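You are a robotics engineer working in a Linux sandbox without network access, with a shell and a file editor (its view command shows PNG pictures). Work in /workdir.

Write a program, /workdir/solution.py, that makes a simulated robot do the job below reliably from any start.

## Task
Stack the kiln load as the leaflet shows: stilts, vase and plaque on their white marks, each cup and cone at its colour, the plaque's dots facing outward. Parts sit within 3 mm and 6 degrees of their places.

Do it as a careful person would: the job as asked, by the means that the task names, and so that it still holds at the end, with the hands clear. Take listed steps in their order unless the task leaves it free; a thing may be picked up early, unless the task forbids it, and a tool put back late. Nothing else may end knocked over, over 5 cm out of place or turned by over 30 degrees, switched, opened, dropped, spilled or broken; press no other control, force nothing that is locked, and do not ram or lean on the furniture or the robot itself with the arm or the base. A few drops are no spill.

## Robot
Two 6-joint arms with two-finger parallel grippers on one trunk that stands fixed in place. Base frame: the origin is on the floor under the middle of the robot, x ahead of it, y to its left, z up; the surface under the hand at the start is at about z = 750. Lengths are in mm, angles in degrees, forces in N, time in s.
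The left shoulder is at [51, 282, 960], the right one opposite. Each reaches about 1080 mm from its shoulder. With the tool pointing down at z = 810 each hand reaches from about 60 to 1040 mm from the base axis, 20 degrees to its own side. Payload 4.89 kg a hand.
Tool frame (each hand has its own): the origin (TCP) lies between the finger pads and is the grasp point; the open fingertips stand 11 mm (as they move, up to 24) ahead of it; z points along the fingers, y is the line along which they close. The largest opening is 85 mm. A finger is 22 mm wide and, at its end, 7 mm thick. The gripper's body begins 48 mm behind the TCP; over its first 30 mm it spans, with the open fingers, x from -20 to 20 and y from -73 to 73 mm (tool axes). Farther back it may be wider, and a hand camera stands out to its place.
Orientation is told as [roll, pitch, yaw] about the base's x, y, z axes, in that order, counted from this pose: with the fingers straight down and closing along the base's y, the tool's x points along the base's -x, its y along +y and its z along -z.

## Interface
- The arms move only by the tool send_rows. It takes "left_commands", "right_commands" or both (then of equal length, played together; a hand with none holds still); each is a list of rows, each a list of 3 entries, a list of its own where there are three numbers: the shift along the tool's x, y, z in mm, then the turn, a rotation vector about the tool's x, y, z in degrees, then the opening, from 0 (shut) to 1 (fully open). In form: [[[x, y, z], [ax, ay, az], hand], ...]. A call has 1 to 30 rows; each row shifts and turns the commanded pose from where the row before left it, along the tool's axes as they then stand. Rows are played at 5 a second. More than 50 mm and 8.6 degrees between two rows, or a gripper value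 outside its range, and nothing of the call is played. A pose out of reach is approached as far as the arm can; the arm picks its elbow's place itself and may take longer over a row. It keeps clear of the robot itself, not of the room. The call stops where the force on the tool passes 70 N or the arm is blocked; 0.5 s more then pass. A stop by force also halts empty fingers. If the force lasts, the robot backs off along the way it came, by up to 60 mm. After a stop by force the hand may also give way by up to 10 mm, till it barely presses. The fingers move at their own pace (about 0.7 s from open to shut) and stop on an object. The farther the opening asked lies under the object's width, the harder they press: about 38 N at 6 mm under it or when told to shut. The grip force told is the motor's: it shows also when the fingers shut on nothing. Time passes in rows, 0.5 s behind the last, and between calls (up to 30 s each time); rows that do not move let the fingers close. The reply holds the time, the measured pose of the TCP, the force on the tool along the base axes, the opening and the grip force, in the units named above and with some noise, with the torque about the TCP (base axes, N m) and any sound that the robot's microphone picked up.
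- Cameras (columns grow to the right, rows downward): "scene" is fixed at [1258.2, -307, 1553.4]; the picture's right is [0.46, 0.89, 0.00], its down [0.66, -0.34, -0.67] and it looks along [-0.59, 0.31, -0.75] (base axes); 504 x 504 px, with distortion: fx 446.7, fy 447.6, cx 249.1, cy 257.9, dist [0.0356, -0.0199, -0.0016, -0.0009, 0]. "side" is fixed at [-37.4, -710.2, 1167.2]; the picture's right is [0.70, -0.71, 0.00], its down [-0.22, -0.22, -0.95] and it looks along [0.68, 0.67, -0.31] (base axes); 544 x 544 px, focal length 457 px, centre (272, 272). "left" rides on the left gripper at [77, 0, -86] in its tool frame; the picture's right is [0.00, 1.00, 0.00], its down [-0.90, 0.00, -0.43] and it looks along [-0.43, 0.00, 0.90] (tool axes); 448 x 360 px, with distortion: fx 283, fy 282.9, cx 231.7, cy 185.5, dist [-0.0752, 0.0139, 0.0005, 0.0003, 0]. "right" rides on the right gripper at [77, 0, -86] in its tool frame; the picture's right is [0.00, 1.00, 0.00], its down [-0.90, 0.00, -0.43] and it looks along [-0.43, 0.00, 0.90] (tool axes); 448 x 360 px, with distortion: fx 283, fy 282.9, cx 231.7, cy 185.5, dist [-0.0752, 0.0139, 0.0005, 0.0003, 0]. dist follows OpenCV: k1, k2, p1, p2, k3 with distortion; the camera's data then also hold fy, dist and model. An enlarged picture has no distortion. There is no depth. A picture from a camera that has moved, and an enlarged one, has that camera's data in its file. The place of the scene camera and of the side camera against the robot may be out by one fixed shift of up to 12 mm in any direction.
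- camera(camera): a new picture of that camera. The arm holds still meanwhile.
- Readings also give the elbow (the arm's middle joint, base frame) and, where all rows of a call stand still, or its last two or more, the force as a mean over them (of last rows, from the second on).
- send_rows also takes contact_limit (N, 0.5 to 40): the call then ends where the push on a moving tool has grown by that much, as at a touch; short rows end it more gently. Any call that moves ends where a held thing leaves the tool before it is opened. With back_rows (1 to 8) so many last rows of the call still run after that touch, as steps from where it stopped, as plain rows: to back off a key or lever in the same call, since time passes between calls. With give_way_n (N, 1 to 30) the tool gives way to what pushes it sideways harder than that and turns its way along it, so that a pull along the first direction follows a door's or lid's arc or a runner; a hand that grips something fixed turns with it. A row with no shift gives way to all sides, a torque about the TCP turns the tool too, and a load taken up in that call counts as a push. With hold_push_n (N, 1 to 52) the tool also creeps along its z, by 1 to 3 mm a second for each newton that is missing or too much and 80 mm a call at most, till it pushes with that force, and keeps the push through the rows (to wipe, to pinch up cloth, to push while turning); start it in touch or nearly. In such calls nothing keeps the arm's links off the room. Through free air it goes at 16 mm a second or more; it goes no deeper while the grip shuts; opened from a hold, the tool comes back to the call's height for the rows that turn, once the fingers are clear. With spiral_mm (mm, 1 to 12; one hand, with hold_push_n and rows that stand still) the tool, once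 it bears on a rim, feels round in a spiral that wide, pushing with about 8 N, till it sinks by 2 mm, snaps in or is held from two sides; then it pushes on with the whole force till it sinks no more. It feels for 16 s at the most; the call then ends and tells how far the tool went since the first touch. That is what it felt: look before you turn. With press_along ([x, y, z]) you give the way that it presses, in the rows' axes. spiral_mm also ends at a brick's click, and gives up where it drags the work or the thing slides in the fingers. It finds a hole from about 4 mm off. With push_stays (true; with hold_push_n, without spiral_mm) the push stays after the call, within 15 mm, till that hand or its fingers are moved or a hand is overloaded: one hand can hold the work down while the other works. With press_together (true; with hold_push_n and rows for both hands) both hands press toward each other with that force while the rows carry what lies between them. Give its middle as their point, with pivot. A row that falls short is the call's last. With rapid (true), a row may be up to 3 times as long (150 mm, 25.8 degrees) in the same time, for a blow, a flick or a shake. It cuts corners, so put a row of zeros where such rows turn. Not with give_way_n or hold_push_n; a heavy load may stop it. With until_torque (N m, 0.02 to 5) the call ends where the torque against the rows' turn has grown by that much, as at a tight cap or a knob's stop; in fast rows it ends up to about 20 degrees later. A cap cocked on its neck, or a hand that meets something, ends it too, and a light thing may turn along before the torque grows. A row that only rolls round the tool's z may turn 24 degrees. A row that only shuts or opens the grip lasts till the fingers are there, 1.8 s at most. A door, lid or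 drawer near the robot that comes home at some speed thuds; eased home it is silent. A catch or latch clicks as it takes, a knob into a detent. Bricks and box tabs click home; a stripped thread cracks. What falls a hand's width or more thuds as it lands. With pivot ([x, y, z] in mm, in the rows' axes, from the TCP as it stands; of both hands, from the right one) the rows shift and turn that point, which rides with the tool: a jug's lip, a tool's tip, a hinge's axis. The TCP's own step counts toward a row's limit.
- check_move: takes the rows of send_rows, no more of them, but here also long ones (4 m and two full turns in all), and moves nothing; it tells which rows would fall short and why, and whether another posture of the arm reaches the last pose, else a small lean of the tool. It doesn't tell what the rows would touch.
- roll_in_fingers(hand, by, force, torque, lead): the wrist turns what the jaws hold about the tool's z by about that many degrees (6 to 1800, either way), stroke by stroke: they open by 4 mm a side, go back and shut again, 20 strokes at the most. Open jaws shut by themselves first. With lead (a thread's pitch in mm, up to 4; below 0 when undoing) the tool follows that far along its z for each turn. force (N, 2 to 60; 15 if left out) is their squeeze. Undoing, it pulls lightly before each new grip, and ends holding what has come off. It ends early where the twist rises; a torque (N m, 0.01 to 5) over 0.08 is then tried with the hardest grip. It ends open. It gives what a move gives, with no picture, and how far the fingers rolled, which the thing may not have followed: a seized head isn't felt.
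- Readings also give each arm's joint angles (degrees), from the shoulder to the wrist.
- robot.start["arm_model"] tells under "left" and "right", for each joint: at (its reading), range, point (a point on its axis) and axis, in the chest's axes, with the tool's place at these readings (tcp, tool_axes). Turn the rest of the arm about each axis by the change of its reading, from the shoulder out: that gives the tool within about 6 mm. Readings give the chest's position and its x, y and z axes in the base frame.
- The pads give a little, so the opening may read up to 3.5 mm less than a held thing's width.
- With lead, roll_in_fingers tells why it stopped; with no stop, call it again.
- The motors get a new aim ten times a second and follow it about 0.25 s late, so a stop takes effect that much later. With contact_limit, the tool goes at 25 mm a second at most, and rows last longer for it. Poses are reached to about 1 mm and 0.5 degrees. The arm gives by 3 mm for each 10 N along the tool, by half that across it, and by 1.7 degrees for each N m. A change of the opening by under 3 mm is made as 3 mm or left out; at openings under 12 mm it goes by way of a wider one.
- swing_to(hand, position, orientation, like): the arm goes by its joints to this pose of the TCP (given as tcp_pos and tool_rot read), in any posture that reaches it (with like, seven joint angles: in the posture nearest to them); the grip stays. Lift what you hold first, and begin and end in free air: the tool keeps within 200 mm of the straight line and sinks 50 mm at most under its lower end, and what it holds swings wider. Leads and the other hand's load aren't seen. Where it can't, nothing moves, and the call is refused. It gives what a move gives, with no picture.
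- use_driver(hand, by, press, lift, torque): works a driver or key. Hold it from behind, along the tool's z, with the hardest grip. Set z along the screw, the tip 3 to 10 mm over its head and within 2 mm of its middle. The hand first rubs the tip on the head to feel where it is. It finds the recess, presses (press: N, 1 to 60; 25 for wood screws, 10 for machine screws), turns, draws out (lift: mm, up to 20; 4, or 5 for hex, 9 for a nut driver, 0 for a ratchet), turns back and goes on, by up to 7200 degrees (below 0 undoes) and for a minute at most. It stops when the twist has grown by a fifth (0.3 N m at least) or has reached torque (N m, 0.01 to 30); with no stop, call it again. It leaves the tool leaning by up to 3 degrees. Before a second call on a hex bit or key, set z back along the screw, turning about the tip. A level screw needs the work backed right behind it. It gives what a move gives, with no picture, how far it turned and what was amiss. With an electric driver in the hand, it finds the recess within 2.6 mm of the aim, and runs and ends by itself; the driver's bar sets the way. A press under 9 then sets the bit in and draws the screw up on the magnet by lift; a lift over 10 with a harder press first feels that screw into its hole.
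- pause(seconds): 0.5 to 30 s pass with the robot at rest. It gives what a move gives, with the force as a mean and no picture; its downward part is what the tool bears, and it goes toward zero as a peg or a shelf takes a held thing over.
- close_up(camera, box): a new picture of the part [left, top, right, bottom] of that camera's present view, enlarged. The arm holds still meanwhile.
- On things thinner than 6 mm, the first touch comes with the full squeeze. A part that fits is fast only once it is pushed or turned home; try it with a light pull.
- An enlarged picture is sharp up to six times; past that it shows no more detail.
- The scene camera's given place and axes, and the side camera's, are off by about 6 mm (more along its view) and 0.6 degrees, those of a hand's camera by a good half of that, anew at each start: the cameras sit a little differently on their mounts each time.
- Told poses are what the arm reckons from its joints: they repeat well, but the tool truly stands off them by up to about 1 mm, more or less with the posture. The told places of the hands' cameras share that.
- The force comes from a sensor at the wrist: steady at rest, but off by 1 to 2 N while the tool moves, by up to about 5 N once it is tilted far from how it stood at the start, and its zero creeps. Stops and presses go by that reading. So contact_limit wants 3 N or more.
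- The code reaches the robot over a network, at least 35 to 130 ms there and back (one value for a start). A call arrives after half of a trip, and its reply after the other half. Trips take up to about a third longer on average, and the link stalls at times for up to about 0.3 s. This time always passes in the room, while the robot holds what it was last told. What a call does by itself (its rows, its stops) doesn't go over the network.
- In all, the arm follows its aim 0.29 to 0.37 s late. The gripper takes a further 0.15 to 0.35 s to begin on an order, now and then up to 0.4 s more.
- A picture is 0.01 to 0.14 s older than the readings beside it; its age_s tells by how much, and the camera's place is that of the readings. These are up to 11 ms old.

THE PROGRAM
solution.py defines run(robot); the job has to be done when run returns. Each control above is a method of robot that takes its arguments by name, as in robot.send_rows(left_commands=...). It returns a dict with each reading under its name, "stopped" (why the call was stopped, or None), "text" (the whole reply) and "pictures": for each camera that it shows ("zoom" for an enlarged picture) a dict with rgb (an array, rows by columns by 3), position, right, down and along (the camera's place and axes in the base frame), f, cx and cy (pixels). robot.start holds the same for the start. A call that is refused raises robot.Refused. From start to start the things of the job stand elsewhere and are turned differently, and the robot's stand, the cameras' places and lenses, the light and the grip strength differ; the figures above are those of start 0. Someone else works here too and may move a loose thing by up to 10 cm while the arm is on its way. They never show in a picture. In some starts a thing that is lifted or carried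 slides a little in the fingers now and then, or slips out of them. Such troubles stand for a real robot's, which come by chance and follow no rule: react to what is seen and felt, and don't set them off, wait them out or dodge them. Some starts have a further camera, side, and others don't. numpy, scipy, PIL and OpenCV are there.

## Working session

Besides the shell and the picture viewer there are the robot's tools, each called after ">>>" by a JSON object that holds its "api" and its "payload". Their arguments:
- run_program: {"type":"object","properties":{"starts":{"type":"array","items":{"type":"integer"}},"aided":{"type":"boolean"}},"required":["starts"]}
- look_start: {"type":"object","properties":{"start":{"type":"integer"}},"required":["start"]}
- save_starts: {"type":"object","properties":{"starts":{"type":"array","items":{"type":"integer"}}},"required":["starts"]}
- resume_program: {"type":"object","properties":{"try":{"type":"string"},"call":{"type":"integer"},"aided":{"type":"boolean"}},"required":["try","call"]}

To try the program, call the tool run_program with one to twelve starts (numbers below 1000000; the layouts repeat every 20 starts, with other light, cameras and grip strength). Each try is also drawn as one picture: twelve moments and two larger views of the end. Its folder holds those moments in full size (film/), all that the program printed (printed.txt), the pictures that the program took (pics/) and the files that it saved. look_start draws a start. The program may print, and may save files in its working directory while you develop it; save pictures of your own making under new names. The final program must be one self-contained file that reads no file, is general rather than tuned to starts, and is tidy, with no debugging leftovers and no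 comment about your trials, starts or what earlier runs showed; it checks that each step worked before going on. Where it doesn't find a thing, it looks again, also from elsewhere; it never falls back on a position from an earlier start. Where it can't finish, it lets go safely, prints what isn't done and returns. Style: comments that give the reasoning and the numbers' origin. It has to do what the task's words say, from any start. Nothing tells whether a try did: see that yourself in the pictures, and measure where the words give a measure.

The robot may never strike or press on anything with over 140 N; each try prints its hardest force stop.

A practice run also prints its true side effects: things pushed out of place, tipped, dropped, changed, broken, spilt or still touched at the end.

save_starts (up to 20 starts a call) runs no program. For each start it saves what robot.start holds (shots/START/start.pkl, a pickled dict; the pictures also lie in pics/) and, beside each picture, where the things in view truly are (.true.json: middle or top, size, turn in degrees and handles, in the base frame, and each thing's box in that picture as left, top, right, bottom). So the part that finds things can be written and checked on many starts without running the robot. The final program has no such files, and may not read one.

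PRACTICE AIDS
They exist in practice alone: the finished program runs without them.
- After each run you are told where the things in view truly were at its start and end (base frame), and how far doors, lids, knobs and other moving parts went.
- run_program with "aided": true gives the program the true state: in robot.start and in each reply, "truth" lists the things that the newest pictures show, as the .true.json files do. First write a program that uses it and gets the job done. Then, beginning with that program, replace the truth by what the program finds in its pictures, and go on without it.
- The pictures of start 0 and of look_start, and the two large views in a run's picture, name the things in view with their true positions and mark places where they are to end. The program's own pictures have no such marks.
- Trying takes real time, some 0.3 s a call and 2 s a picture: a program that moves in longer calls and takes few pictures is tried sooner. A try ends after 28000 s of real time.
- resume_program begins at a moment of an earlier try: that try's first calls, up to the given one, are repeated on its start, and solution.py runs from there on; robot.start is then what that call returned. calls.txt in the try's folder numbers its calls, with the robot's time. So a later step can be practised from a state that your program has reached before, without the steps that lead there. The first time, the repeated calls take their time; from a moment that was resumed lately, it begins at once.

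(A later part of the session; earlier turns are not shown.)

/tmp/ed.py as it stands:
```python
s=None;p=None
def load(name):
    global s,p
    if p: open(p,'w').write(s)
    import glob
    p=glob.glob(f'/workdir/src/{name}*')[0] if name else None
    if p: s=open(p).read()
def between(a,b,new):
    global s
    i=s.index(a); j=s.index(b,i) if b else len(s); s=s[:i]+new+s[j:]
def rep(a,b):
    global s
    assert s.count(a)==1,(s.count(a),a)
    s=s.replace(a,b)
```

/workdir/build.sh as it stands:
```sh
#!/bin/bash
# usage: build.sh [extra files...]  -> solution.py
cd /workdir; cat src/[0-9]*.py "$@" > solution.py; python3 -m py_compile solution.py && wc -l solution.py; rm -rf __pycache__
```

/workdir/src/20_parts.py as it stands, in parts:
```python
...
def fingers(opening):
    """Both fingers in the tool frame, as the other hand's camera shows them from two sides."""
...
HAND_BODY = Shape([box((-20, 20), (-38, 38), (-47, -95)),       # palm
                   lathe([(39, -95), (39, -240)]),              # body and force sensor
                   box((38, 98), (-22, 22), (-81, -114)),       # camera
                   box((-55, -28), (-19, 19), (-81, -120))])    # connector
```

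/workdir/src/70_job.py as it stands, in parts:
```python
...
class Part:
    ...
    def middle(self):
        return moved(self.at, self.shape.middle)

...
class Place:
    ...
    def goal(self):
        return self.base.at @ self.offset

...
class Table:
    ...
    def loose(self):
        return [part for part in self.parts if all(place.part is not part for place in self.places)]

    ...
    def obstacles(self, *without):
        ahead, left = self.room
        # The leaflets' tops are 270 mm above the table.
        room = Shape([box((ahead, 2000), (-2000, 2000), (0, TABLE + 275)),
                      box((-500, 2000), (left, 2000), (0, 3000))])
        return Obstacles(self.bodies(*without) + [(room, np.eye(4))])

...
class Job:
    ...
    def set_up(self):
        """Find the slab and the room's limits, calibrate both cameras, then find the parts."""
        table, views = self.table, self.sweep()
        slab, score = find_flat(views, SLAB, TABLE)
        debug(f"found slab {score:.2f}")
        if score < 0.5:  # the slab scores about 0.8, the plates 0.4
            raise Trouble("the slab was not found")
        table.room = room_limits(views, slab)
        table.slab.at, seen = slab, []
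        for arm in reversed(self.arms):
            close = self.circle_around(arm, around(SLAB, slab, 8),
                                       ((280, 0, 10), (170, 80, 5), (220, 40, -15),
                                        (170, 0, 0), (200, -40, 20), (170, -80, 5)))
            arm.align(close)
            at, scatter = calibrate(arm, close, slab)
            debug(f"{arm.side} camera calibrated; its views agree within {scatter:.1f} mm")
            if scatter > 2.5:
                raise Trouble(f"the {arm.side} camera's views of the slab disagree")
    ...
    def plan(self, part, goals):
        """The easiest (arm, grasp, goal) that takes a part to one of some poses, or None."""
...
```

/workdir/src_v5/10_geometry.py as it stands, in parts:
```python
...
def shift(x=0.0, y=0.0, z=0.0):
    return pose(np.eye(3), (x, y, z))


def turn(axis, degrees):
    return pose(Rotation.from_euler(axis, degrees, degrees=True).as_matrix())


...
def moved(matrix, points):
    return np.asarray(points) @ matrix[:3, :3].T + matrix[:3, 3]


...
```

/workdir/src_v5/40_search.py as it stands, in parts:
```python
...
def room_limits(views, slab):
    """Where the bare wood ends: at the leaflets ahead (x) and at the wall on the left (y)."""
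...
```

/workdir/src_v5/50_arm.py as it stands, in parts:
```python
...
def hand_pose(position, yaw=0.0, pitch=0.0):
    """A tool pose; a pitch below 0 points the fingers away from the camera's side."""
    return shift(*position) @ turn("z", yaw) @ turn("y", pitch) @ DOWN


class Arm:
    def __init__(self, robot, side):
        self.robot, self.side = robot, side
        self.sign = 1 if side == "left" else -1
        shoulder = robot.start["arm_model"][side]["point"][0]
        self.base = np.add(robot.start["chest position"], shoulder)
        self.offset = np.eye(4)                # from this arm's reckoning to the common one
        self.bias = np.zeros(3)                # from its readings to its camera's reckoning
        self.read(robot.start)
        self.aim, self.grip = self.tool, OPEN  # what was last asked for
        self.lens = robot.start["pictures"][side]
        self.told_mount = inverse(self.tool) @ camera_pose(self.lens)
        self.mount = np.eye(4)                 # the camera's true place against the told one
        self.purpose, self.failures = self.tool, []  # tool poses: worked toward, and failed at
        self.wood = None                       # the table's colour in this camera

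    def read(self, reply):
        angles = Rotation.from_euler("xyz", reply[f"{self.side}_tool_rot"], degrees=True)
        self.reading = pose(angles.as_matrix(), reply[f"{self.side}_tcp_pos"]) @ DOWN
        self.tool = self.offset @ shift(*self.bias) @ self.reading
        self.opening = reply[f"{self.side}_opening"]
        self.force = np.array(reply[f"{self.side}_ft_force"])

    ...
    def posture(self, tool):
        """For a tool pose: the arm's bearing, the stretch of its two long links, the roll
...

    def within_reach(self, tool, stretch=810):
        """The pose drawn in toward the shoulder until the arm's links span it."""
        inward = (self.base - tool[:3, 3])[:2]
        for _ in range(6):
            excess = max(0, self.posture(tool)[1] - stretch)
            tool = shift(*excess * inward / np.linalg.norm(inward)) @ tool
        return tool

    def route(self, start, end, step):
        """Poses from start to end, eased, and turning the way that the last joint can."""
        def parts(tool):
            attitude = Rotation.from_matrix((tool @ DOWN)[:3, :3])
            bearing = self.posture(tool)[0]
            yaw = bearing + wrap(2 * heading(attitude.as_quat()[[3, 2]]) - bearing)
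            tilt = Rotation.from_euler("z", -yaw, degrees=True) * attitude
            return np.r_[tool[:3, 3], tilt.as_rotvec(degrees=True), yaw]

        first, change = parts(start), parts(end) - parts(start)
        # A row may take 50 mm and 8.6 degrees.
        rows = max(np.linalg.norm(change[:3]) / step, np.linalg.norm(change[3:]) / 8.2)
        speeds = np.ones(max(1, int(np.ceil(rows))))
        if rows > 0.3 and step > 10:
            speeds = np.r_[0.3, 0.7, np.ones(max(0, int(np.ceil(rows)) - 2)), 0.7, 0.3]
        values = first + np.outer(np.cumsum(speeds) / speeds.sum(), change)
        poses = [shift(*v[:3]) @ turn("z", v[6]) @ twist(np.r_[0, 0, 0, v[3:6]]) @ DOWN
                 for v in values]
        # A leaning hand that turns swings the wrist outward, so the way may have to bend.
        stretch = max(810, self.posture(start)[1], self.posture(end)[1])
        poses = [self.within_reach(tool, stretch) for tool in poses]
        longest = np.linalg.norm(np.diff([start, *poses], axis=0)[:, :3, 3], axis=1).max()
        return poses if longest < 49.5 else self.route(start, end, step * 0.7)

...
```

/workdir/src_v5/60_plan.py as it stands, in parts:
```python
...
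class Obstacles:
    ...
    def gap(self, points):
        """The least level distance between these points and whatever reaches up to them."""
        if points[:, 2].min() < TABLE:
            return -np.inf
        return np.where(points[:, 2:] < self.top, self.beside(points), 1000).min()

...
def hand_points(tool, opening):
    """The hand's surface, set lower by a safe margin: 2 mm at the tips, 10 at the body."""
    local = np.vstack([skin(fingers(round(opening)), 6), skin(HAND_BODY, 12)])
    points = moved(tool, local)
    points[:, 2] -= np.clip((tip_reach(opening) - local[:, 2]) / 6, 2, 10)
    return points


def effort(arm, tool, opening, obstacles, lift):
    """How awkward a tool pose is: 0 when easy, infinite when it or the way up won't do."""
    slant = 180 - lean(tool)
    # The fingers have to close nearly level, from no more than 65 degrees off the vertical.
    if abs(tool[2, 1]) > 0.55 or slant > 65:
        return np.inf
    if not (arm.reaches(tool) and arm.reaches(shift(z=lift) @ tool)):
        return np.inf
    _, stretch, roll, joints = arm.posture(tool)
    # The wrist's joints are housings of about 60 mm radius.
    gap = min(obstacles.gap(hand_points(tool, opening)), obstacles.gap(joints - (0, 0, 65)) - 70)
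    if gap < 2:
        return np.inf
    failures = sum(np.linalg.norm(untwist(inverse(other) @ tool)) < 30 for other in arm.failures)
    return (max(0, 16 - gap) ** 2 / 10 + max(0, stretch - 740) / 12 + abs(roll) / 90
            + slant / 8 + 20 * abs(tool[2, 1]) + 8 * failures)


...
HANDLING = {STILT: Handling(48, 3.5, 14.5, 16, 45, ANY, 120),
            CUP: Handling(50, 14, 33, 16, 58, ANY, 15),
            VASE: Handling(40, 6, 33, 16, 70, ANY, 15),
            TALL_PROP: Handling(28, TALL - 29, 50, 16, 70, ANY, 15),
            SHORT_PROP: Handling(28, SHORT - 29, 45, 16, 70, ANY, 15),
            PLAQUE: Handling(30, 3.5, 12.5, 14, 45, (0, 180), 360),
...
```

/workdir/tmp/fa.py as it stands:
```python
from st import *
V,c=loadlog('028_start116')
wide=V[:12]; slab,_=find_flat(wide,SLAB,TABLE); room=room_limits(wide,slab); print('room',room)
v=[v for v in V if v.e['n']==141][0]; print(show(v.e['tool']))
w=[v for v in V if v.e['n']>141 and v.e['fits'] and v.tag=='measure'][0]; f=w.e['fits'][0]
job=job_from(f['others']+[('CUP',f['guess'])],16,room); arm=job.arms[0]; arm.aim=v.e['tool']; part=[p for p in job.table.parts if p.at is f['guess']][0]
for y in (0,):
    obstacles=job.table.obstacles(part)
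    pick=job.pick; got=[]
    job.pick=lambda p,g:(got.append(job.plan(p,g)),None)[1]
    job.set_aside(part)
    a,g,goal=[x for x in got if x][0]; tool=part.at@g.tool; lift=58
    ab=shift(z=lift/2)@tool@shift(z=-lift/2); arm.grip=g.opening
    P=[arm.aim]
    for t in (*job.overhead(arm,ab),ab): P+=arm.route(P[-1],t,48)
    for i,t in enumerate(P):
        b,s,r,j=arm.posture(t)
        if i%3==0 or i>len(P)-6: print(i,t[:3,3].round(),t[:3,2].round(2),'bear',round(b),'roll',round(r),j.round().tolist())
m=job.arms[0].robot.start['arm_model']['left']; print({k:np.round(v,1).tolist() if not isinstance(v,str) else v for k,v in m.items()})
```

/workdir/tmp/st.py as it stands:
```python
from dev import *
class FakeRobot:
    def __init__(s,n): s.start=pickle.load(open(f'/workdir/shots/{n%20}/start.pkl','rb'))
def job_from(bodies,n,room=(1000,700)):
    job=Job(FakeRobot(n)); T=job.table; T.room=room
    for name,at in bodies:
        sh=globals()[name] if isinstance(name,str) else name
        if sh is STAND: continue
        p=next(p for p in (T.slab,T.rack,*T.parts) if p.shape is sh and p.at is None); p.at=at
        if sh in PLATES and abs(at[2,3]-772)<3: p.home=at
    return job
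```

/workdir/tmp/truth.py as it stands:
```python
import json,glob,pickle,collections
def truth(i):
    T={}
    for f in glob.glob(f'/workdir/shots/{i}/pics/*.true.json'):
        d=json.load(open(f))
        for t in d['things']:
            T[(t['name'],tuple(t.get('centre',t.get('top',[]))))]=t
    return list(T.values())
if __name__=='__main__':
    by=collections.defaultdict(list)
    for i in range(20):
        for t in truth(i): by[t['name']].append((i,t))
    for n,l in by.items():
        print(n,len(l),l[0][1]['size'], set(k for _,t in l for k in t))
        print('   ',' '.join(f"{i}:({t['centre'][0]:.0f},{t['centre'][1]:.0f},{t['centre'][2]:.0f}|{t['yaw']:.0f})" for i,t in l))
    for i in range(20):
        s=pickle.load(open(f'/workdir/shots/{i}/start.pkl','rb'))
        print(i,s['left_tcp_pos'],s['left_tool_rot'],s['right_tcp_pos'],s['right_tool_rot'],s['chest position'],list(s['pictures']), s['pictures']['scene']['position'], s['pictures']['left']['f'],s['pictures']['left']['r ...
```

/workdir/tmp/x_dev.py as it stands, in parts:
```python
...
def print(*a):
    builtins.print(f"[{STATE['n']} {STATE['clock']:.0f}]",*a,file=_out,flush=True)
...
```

```bash
cd /workdir && python3 - <<'EOF'
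exec(open('/tmp/ed.py').read())
load('50')
rep('''        self.wood = None                       # the table's colour in this camera
''','''        self.wood = None                       # the table's colour in this camera
        self.wall = np.inf                     # the y at which the wall on the left begins
''')
between('''    def within_reach(''','''    def route(''','''    def wall_gap(self, tool):
        """How far the wall is from the hand, and from the wrist's housings of 60 mm radius."""
        hand = moved(tool, np.vstack([HAND_BODY.points, fingers(round(self.grip)).points]))
        return self.wall - max(hand[:, 1].max(), self.posture(tool)[3][:, 1].max() + 60)

    def within_reach(self, tool, stretch=810, gap=12):
        """The pose drawn in until the arm's links span it and keep clear of the wall."""
        inward = (self.base - tool[:3, 3])[:2]
        for _ in range(6):
            excess, lack = max(0, self.posture(tool)[1] - stretch), max(0, gap - self.wall_gap(tool))
            if excess + lack < 0.1:
                break
            tool = shift(*excess * inward / np.linalg.norm(inward) - (0, lack)) @ tool
        return tool

''')
rep('''        poses = [self.within_reach(tool, stretch) for tool in poses]
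''','''        gap = min(12, self.wall_gap(start), self.wall_gap(end))
        poses = [self.within_reach(tool, stretch, gap) for tool in poses]
''')
load('60')
rep('''    gap = min(obstacles.gap(hand_points(tool, opening)), obstacles.gap(joints - (0, 0, 65)) - 70)
    if gap < 2:
''','''    gap = min(obstacles.gap(hand_points(tool, opening)), obstacles.gap(joints - (0, 0, 65)) - 70)
    # The hand comes and goes along its fingers for up to 35 mm.
    if min(gap, arm.wall_gap(tool @ shift(z=-35))) < 2:
''')
load('70')
rep('''        table.room = room_limits(views, slab)
''','''        table.room = room_limits(views, slab)
        self.arms[0].wall = table.room[1]
''')
load(None)
EOF
cd tmp && sed -i 's/T=job.table; T.room=room/T=job.table; T.room=room; job.arms[0].wall=room[1]/' st.py && sed -i '$d' fa.py && cat >> fa.py <<'EOF'
for yaw in (0,30,-30):
    print([round(arm.wall_gap(hand_pose((x,380,1110),yaw,p))) for x,p in ((430,10),(600,10),(750,0))],[round(arm.posture(hand_pose((x,380,1110),yaw,p))[1]) for x,p in ((430,10),(600,10),(750,0))])
EOF
timeout 300 python3 fa.py; cat mc.py
```

```text
room (np.float64(1032.0), np.float64(598.0))
(526.37,426.44,896.23|-110.1 lean 175.2)
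None
   plan left cost 11.3 lean 39 to 40 open 66
0 [526. 426. 896.] [ 0.03  0.08 -1.  ] bear 15 roll 55 [[520.0, 407.0, 1137.0], [424.0, 381.0, 1133.0], [388.0, 510.0, 1133.0]]
3 [529. 428. 896.] [ 0.01  0.02 -1.  ] bear 17 roll 46 [[527.0, 422.0, 1138.0], [432.0, 393.0, 1137.0], [393.0, 521.0, 1137.0]]
6 [539. 400. 896.] [-0.12 -0.1  -0.99] bear 16 roll 25 [[567.0, 424.0, 1135.0], [472.0, 397.0, 1149.0], [435.0, 526.0, 1149.0]]
9 [548. 392. 896.] [-0.31 -0.11 -0.95] bear 14 roll 6 [[622.0, 418.0, 1125.0], [530.0, 396.0, 1157.0], [499.0, 526.0, 1157.0]]
12 [557. 418. 896.] [-0.49  0.02 -0.87] bear 12 roll -12 [[675.0, 413.0, 1107.0], [589.0, 395.0, 1155.0], [561.0, 526.0, 1155.0]]
15 [565. 447. 896.] [-0.58  0.23 -0.78] bear 9 roll -25 [[705.0, 392.0, 1086.0], [624.0, 378.0, 1142.0], [602.0, 511.0, 1142.0]]
16 [566. 448. 896.] [-0.58  0.26 -0.77] bear 9 roll -26 [[707.0, 386.0, 1083.0], [626.0, 373.0, 1140.0], [605.0, 506.0, 1140.0]]
17 [566. 448. 887.] [-0.58  0.26 -0.77] bear 9 roll -26 [[707.0, 386.0, 1074.0], [626.0, 373.0, 1131.0], [605.0, 506.0, 1131.0]]
18 [566. 448. 866.] [-0.58  0.26 -0.77] bear 9 roll -26 [[707.0, 386.0, 1053.0], [626.0, 373.0, 1110.0], [605.0, 506.0, 1110.0]]
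19 [566. 448. 845.] [-0.58  0.26 -0.77] bear 9 roll -26 [[707.0, 386.0, 1032.0], [626.0, 373.0, 1089.0], [605.0, 506.0, 1089.0]]
20 [566. 448. 836.] [-0.58  0.26 -0.77] bear 9 roll -26 [[707.0, 386.0, 1023.0], [626.0, 373.0, 1080.0], [605.0, 506.0, 1080.0]]
[50, 42, 39] [500, 620, 699]
[37, 25, 39] [496, 615, 699]
[65, 59, 39] [495, 615, 699]
# Monte Carlo: can a fallen part be taken?
from st import *
import dev
L=pickle.load(open('layouts.pkl','rb'))
dev.debug=lambda *a:None
def case(seed,kinds=None):
    rng=np.random.default_rng(seed)
    while True:
        n=int(rng.integers(20)); B,room=L[n]
        if len(B)<21: continue
        job=job_from(B,n,room); T=job.table
        k=int(rng.integers(17))
        if T.places[k].shape in PLATES or kinds and T.places[k].shape not in kinds: continue
        for i,pl in enumerate(T.places[:k+1]):
            part=min((p for p in T.loose() if p.shape is pl.shape),key=lambda p:np.linalg.norm(p.middle()-pl.goal()[:3,3]))
            if i<k: part.at=pl.goal(); pl.part=part
        a,b=part.at[:2,3],pl.goal()[:2,3]
        for _ in range(20):
            xy=a+(b-a)*rng.uniform()+rng.normal(0,45,2)
            R=RESTS[part.shape]; u=rng.uniform(); rests=R[0 if u<.2 else 1 if u<.9 or len(R)<3 else 2]
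            att=turn('z',rng.uniform(0,360))@rests[rng.integers(len(rests))]
            z=T.ground(xy); at=shift(*xy,z)@resting(part.shape,att)
            P=moved(shift(z=0.5)@at,skin(part.shape,6))
            if T.obstacles(part).gap(P)<0 or abs(z-754)<1: continue
            if z>751 and min(T.ground(xy+d) for d in ((8,8),(-8,8),(8,-8),(-8,-8)))<z-1: continue
            part.at=at
            return job,part,pl,n
def solve(job,part,pl):
    T=job.table; log=[]
    def pick(p,goals):
        r=job.plan(p,goals)
        if r: job.hold=p; job.cost=r[1].penalty; return r[2]
    def lower(goal,place=None):
        log.append(f'{job.hold.name}:{turns_to_right(job.hold.shape,goal)}'); job.hold.at=goal
        for q in T.places:
            if q.part is job.hold: q.part=None
        job.hold=None
    def drag(p):
        r=job.plan_drag(p)
        if r: p.at=p.at@r[1][-1]@inverse(r[1][0]); log.append('drag')
        return bool(r)
    job.pick,job.lower,job.drag=pick,lower,drag
    goals=[pl.goal()@turn('z',y) for y in range(0,360,HANDLING[part.shape].period)]
    try:
        for _ in range(6):
            if not turns_to_right(part.shape,part.at) and job.plan(part,goals): return True,log
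            job.make_way(part,pl)
    except Trouble: pass
    return False,log
if __name__=='__main__':
    for seed in eval(sys.argv[1]):
        job,part,pl,n=case(seed); at=part.at.copy(); t0=time.time(); m=part.middle()-job.table.slab.at[:3,3]
        ok,log=solve(job,part,pl)
        print(seed,'OK ' if ok else 'BAD',n,part.name,'rel',m.round(),'turns',turns_to_right(part.shape,at),'axis',heading(at[:2,2]).round(),log,round(time.time()-t0),flush=True)
```

```bash
cd /workdir && python3 - <<'EOF'
exec(open('/tmp/ed.py').read())
load('50')
rep('''    def route(self, start, end, step):''','''    def route(self, start, end, step, swing=8.2):''')
rep('''np.linalg.norm(change[3:]) / 8.2)''','''np.linalg.norm(change[3:]) / swing)''')
rep('''self.route(start, end, step * 0.7)''','''self.route(start, end, step * 0.7, swing * 0.7)''')
rep('''            excess, lack = max(0, self.posture(tool)[1] - stretch), max(0, gap - self.wall_gap(tool))
''','''            excess = max(0, self.posture(tool)[1] - stretch)
            lack = max(0, gap - self.wall_gap(tool))
''')
load(None)
EOF
cd tmp && cat > w1.py <<'EOF'
from st import *
import dev
L=pickle.load(open('layouts.pkl','rb'))
msg=[]
dev.debug=lambda *a:msg.append(a[0])
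for n in range(20):
    B,room=L[n]; out=[]
    job=job_from(B,n,room); T=job.table
    for pl in T.places:
        c=[p for p in T.loose() if p.shape is pl.shape and p.at is not None]
        if not c: continue
        part=min(c,key=lambda p:np.linalg.norm(p.middle()-pl.goal()[:3,3]))
        goals=[pl.goal()@turn('z',y) for y in range(0,360,HANDLING[part.shape].period)]
        r=job.plan(part,goals); m=msg[-1]
        if r:
            arm=r[0]; out.append(f"{m.split()[3]}"+(f"(w{min(arm.wall_gap(part.at@r[1].tool),99):.0f})" if arm.wall_gap(part.at@r[1].tool)<50 else ''))
        else: out.append('NONE:'+part.name)
        part.at=pl.goal(); pl.part=part
    print(n,room,' '.join(out),flush=True)
EOF
timeout 570 python3 w1.py
```

```text
0 (np.float64(926.0), np.float64(598.0)) 0.3 0.7 1.8(w22) 0.5(w27) 0.6 0.1 0.6 0.3 0.3 4.9 0.6 9.9 9.8 3.0 0.6 0.4 0.3
1 (np.float64(876.0), np.float64(698.0)) 1.8 0.6 0.3 3.1(w29) 0.2 0.2 0.7 0.2 2.3 20.4 1.9 9.6 9.4 0.3 0.5 0.3 0.5
2 (np.float64(924.0), np.float64(598.0)) 0.8 1.0 0.1 3.0(w28) 1.0 0.2 0.2 0.3 0.1 2.9 0.8 10.4 9.8 0.1 0.4 3.0 0.3
3 (np.float64(1028.0), np.float64(598.0)) 1.1 2.9 0.1 2.6 5.5 0.1 0.2 4.6 5.3 2.6 3.0 9.6 9.7 5.2 3.1 4.8 6.8
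4 (np.float64(876.0), np.float64(598.0)) 0.3 0.7 0.2 0.7(w24) 0.4 0.3 0.5 0.3 0.2 2.7 1.9 9.6 9.6 2.9 0.5 0.4 0.3
5 (np.float64(876.0), np.float64(696.0)) 0.9 0.7 0.1 0.3 0.4 0.4 0.6 0.2 2.2 2.6 0.8 9.3 10.0 0.2 0.4 0.2 0.6
6 (np.float64(926.0), np.float64(598.0)) 1.1 0.5 3.0(w29) 0.2(w26) 2.9 0.2 0.2 0.3 0.9 NONE:plaque 0.5 9.7 9.8 0.3 0.5 0.3 0.3
7 (np.float64(926.0), np.float64(598.0)) 0.2 0.7 0.1 0.2(w28) 2.9 0.2 0.6 0.3 1.0 9.9 0.5 10.1 9.9 0.3 0.6 0.4 0.3
8 (np.float64(926.0), np.float64(598.0)) 1.0 0.6 1.8(w22) 0.2 3.1 0.1 0.3 0.3 0.2 6.1 1.5 10.2 10.1 4.4 0.4 0.4 0.3
9 (np.float64(978.0), np.float64(598.0)) 1.2 1.1 0.1 0.6 5.5 0.0 3.2(w28) 0.3 2.7 1.3 0.9 9.8 9.7 2.8 0.3 0.4 0.4
10 (np.float64(926.0), np.float64(698.0)) 0.6 0.6 0.2 3.7(w26) 0.3 0.2 0.6 0.2 4.2 1.1 NONE:pink cone 9.5 9.6 0.3 0.8 0.3 1.8
11 (np.float64(978.0), np.float64(600.0)) 0.5 0.7 0.1 0.2 5.5 0.2 0.3 0.6 2.7 2.0 0.7 10.0 9.7 2.8 0.5 0.4 0.6
12 (np.float64(926.0), np.float64(600.0)) 0.6 0.7 0.1 0.1 0.4 0.3 3.2(w49) 0.3 0.3 4.3 NONE:pink cone 10.3 9.8 2.3 0.8 0.4 0.3
13 (np.float64(878.0), np.float64(598.0)) 0.9 0.7 0.2 0.1(w32) 0.5 0.3 0.3 0.5 0.1 1.3 0.9 9.5 9.9 0.3 0.1 0.4 0.4
14 (np.float64(1028.0), np.float64(598.0)) 1.6 3.2 2.8(w28) 3.2(w26) 5.5 0.2 1.6 5.4 5.3 2.5 0.1 9.9 10.3 5.1 2.9 0.5 5.8
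15 (np.float64(924.0), np.float64(598.0)) 0.2 0.6 0.1 0.2(w48) 0.4 0.2 0.6 0.4 0.1 1.4 0.6 16.2 9.9 4.0 0.4 0.4 0.3
16 (np.float64(1034.0), np.float64(598.0)) 2.0 2.8 0.1 3.5(w24) 4.3 0.0 1.6 6.1 5.3 2.0 0.4 9.9 9.7 12.5 0.6 0.5 5.6
17 (np.float64(926.0), np.float64(598.0)) 0.3 1.0 2.7(w28) 3.2(w29) 0.5 0.3 0.5 0.4 0.1 2.9 0.5 9.7 12.4 0.3 0.5 0.4 0.3
18 (np.float64(980.0), np.float64(598.0)) 0.1 0.8 0.1 0.1 1.5 0.2 0.6(w46) 0.3 3.3 2.3 0.6 9.4 9.8 2.8 0.5 0.4 0.5
19 (np.float64(1028.0), np.float64(598.0)) 0.7 2.9 0.0 2.7(w26) 4.4 0.1 3.7 5.3 3.3 0.1 9.6 9.7 10.3 0.6 0.5 6.3
```

```bash
cd /workdir/tmp && sed 's/for n in range(20):/for n in (6,10,12):/; s/T=job.table$/T=job.table; job.arms[0].wall=np.inf/' w1.py > w2.py && timeout 570 python3 w2.py; cat ../runs/027_start{106,110,112}/printed.txt | cut -c1-200; cd .. && ./build.sh tmp/x_dev.py; cat tmp/sum.py | head -60
```

```text
6 (np.float64(926.0), np.float64(598.0)) 1.1 0.5 3.0 0.2 2.9 0.2 0.2 0.3 0.9 NONE:plaque 0.5 9.7 9.8 0.3 0.5 0.3 0.3
10 (np.float64(926.0), np.float64(698.0)) 0.6 0.6 0.2 3.7 0.3 0.2 0.6 0.2 4.2 1.1 NONE:pink cone 9.5 9.6 0.3 0.8 0.3 1.8
12 (np.float64(926.0), np.float64(600.0)) 0.6 0.7 0.1 0.1 0.4 0.3 3.2 0.3 0.3 4.3 NONE:pink cone 10.3 9.8 2.3 0.8 0.4 0.3
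Looking again, because the blue cup is not where it was.
The load is stacked.
Looking again, because the right arm was stopped: stopped in row 10 (right hand): the held thing left the tool; the commanded pose is now the measured one.
The load is stacked.
The load is stacked.
2039 solution.py
# usage: sum.py runno : summary of logs + true end errors
import sys,glob,pickle,re,numpy as np
def check(T):
    tall=[t for t in T if t['name'].startswith('tall')]
    best=None
    for sx in (650,700,750,800):
        for sy in (0,100):
            G={'tall':[(0,52,820.5),(-80,-50,820.5),(80,-50,820.5)],'short':[(0,52,907),(-80,-50,907),(80,-50,907)],'stilt':[(-43,0,779),(43,0,779)],'pink cup':[(-43,0,811)],'blue cup':[(43,0,811)],'shelf':[(0,0,859.5)],'cover':[(0,0,938.5)],'vase':[(-68,32,890)],'plaque':[(0,-46,872)],'yellow':[(-30,-48,897)],'pink wit':[(0,-48,897)]}
            out=[]
            for t in T:
                k=[k for k in G if k in t['name']][0]; c=np.array(t['centre'])
                if 'wit' in t['name']:
                    a=np.radians(t['yaw']+90); c=c-2.33*np.array([np.cos(a),np.sin(a),0])
                e=min(np.linalg.norm(c-(sx+y,sy-x,z)) for x,y,z in G[k])
                per={'stilt':120,'yellow':120,'pink wit':120,'shelf':360,'cover':360,'plaque':360}.get(k)
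                a=abs((t['yaw']+90+per/2)%per-per/2) if per else 0
                out.append((e,max(a,t['tilt']),k))
            s=sum(min(o[0],30) for o in out)
            if best is None or s<best[0]: best=s,out
    out=best[1]; w=max(out); v=max(out,key=lambda o:o[1])
    bad=[f"{k}:{e:.0f}mm/{a:.0f}" for e,a,k in out if e>3 or a>6]
    return f"worst {w[2]} {w[0]:.1f}mm, {v[2]} {v[1]:.0f}deg "+('OK' if not bad else f'BAD({len(bad)}) '+' '.join(bad[:5]))
for d in sorted(glob.glob(f'/workdir/runs/{sys.argv[1]}_start*'),key=lambda d:int(d.split('start')[-1])):
    L=open(d+'/log.txt').read().splitlines()
    try: T=pickle.load(open(d+'/end.pkl','rb'))
    except Exception: T=[]
    print('==',d.split('/')[-1],L[-1],check(T) if T else '')
    name=''
    for i,l in enumerate(L):
        m=re.match(r'\[\d+ \d+\] (stilt|\w+ cup|\w+ prop|shelf|vase|plaque|\w+ cone|cover)$',l)
        if m: name=m.group(1)
        show=any(k in l for k in ('TROUBLE','REPLY','stop:','Error','STILL','NOTE'))
        v=re.search(r'\[([-\d\. e]+)\]',l.split(']',1)[-1]) if ('in hand' in l or 'down t' in l) else None
        if v:
            v=np.abs(np.array(v.group(1).split(),float))
            if 'in hand' in l and (v[:3].max()>2.6 or v[3:].max()>3.5): show=True
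            if 'down t' in l and (v[2]>2 or v[:2].max()>1.5 or v[3:5].max()>3): show=True
        q=re.search(r'q=([\d\.]+)',l)
        if q and float(q.group(1))<0.55: show=True
        o=re.search(r'(rests|inspected.*) off ([\d\.]+) spin ([\d\.]+)',l)
        if o and (float(o.group(2))>1.7 or float(o.group(3))>3.5): show=True
        if show: print('  ',name,'|',re.sub(' +',' ',l)[:int(sys.argv[2]) if len(sys.argv)>2 else 150])
```

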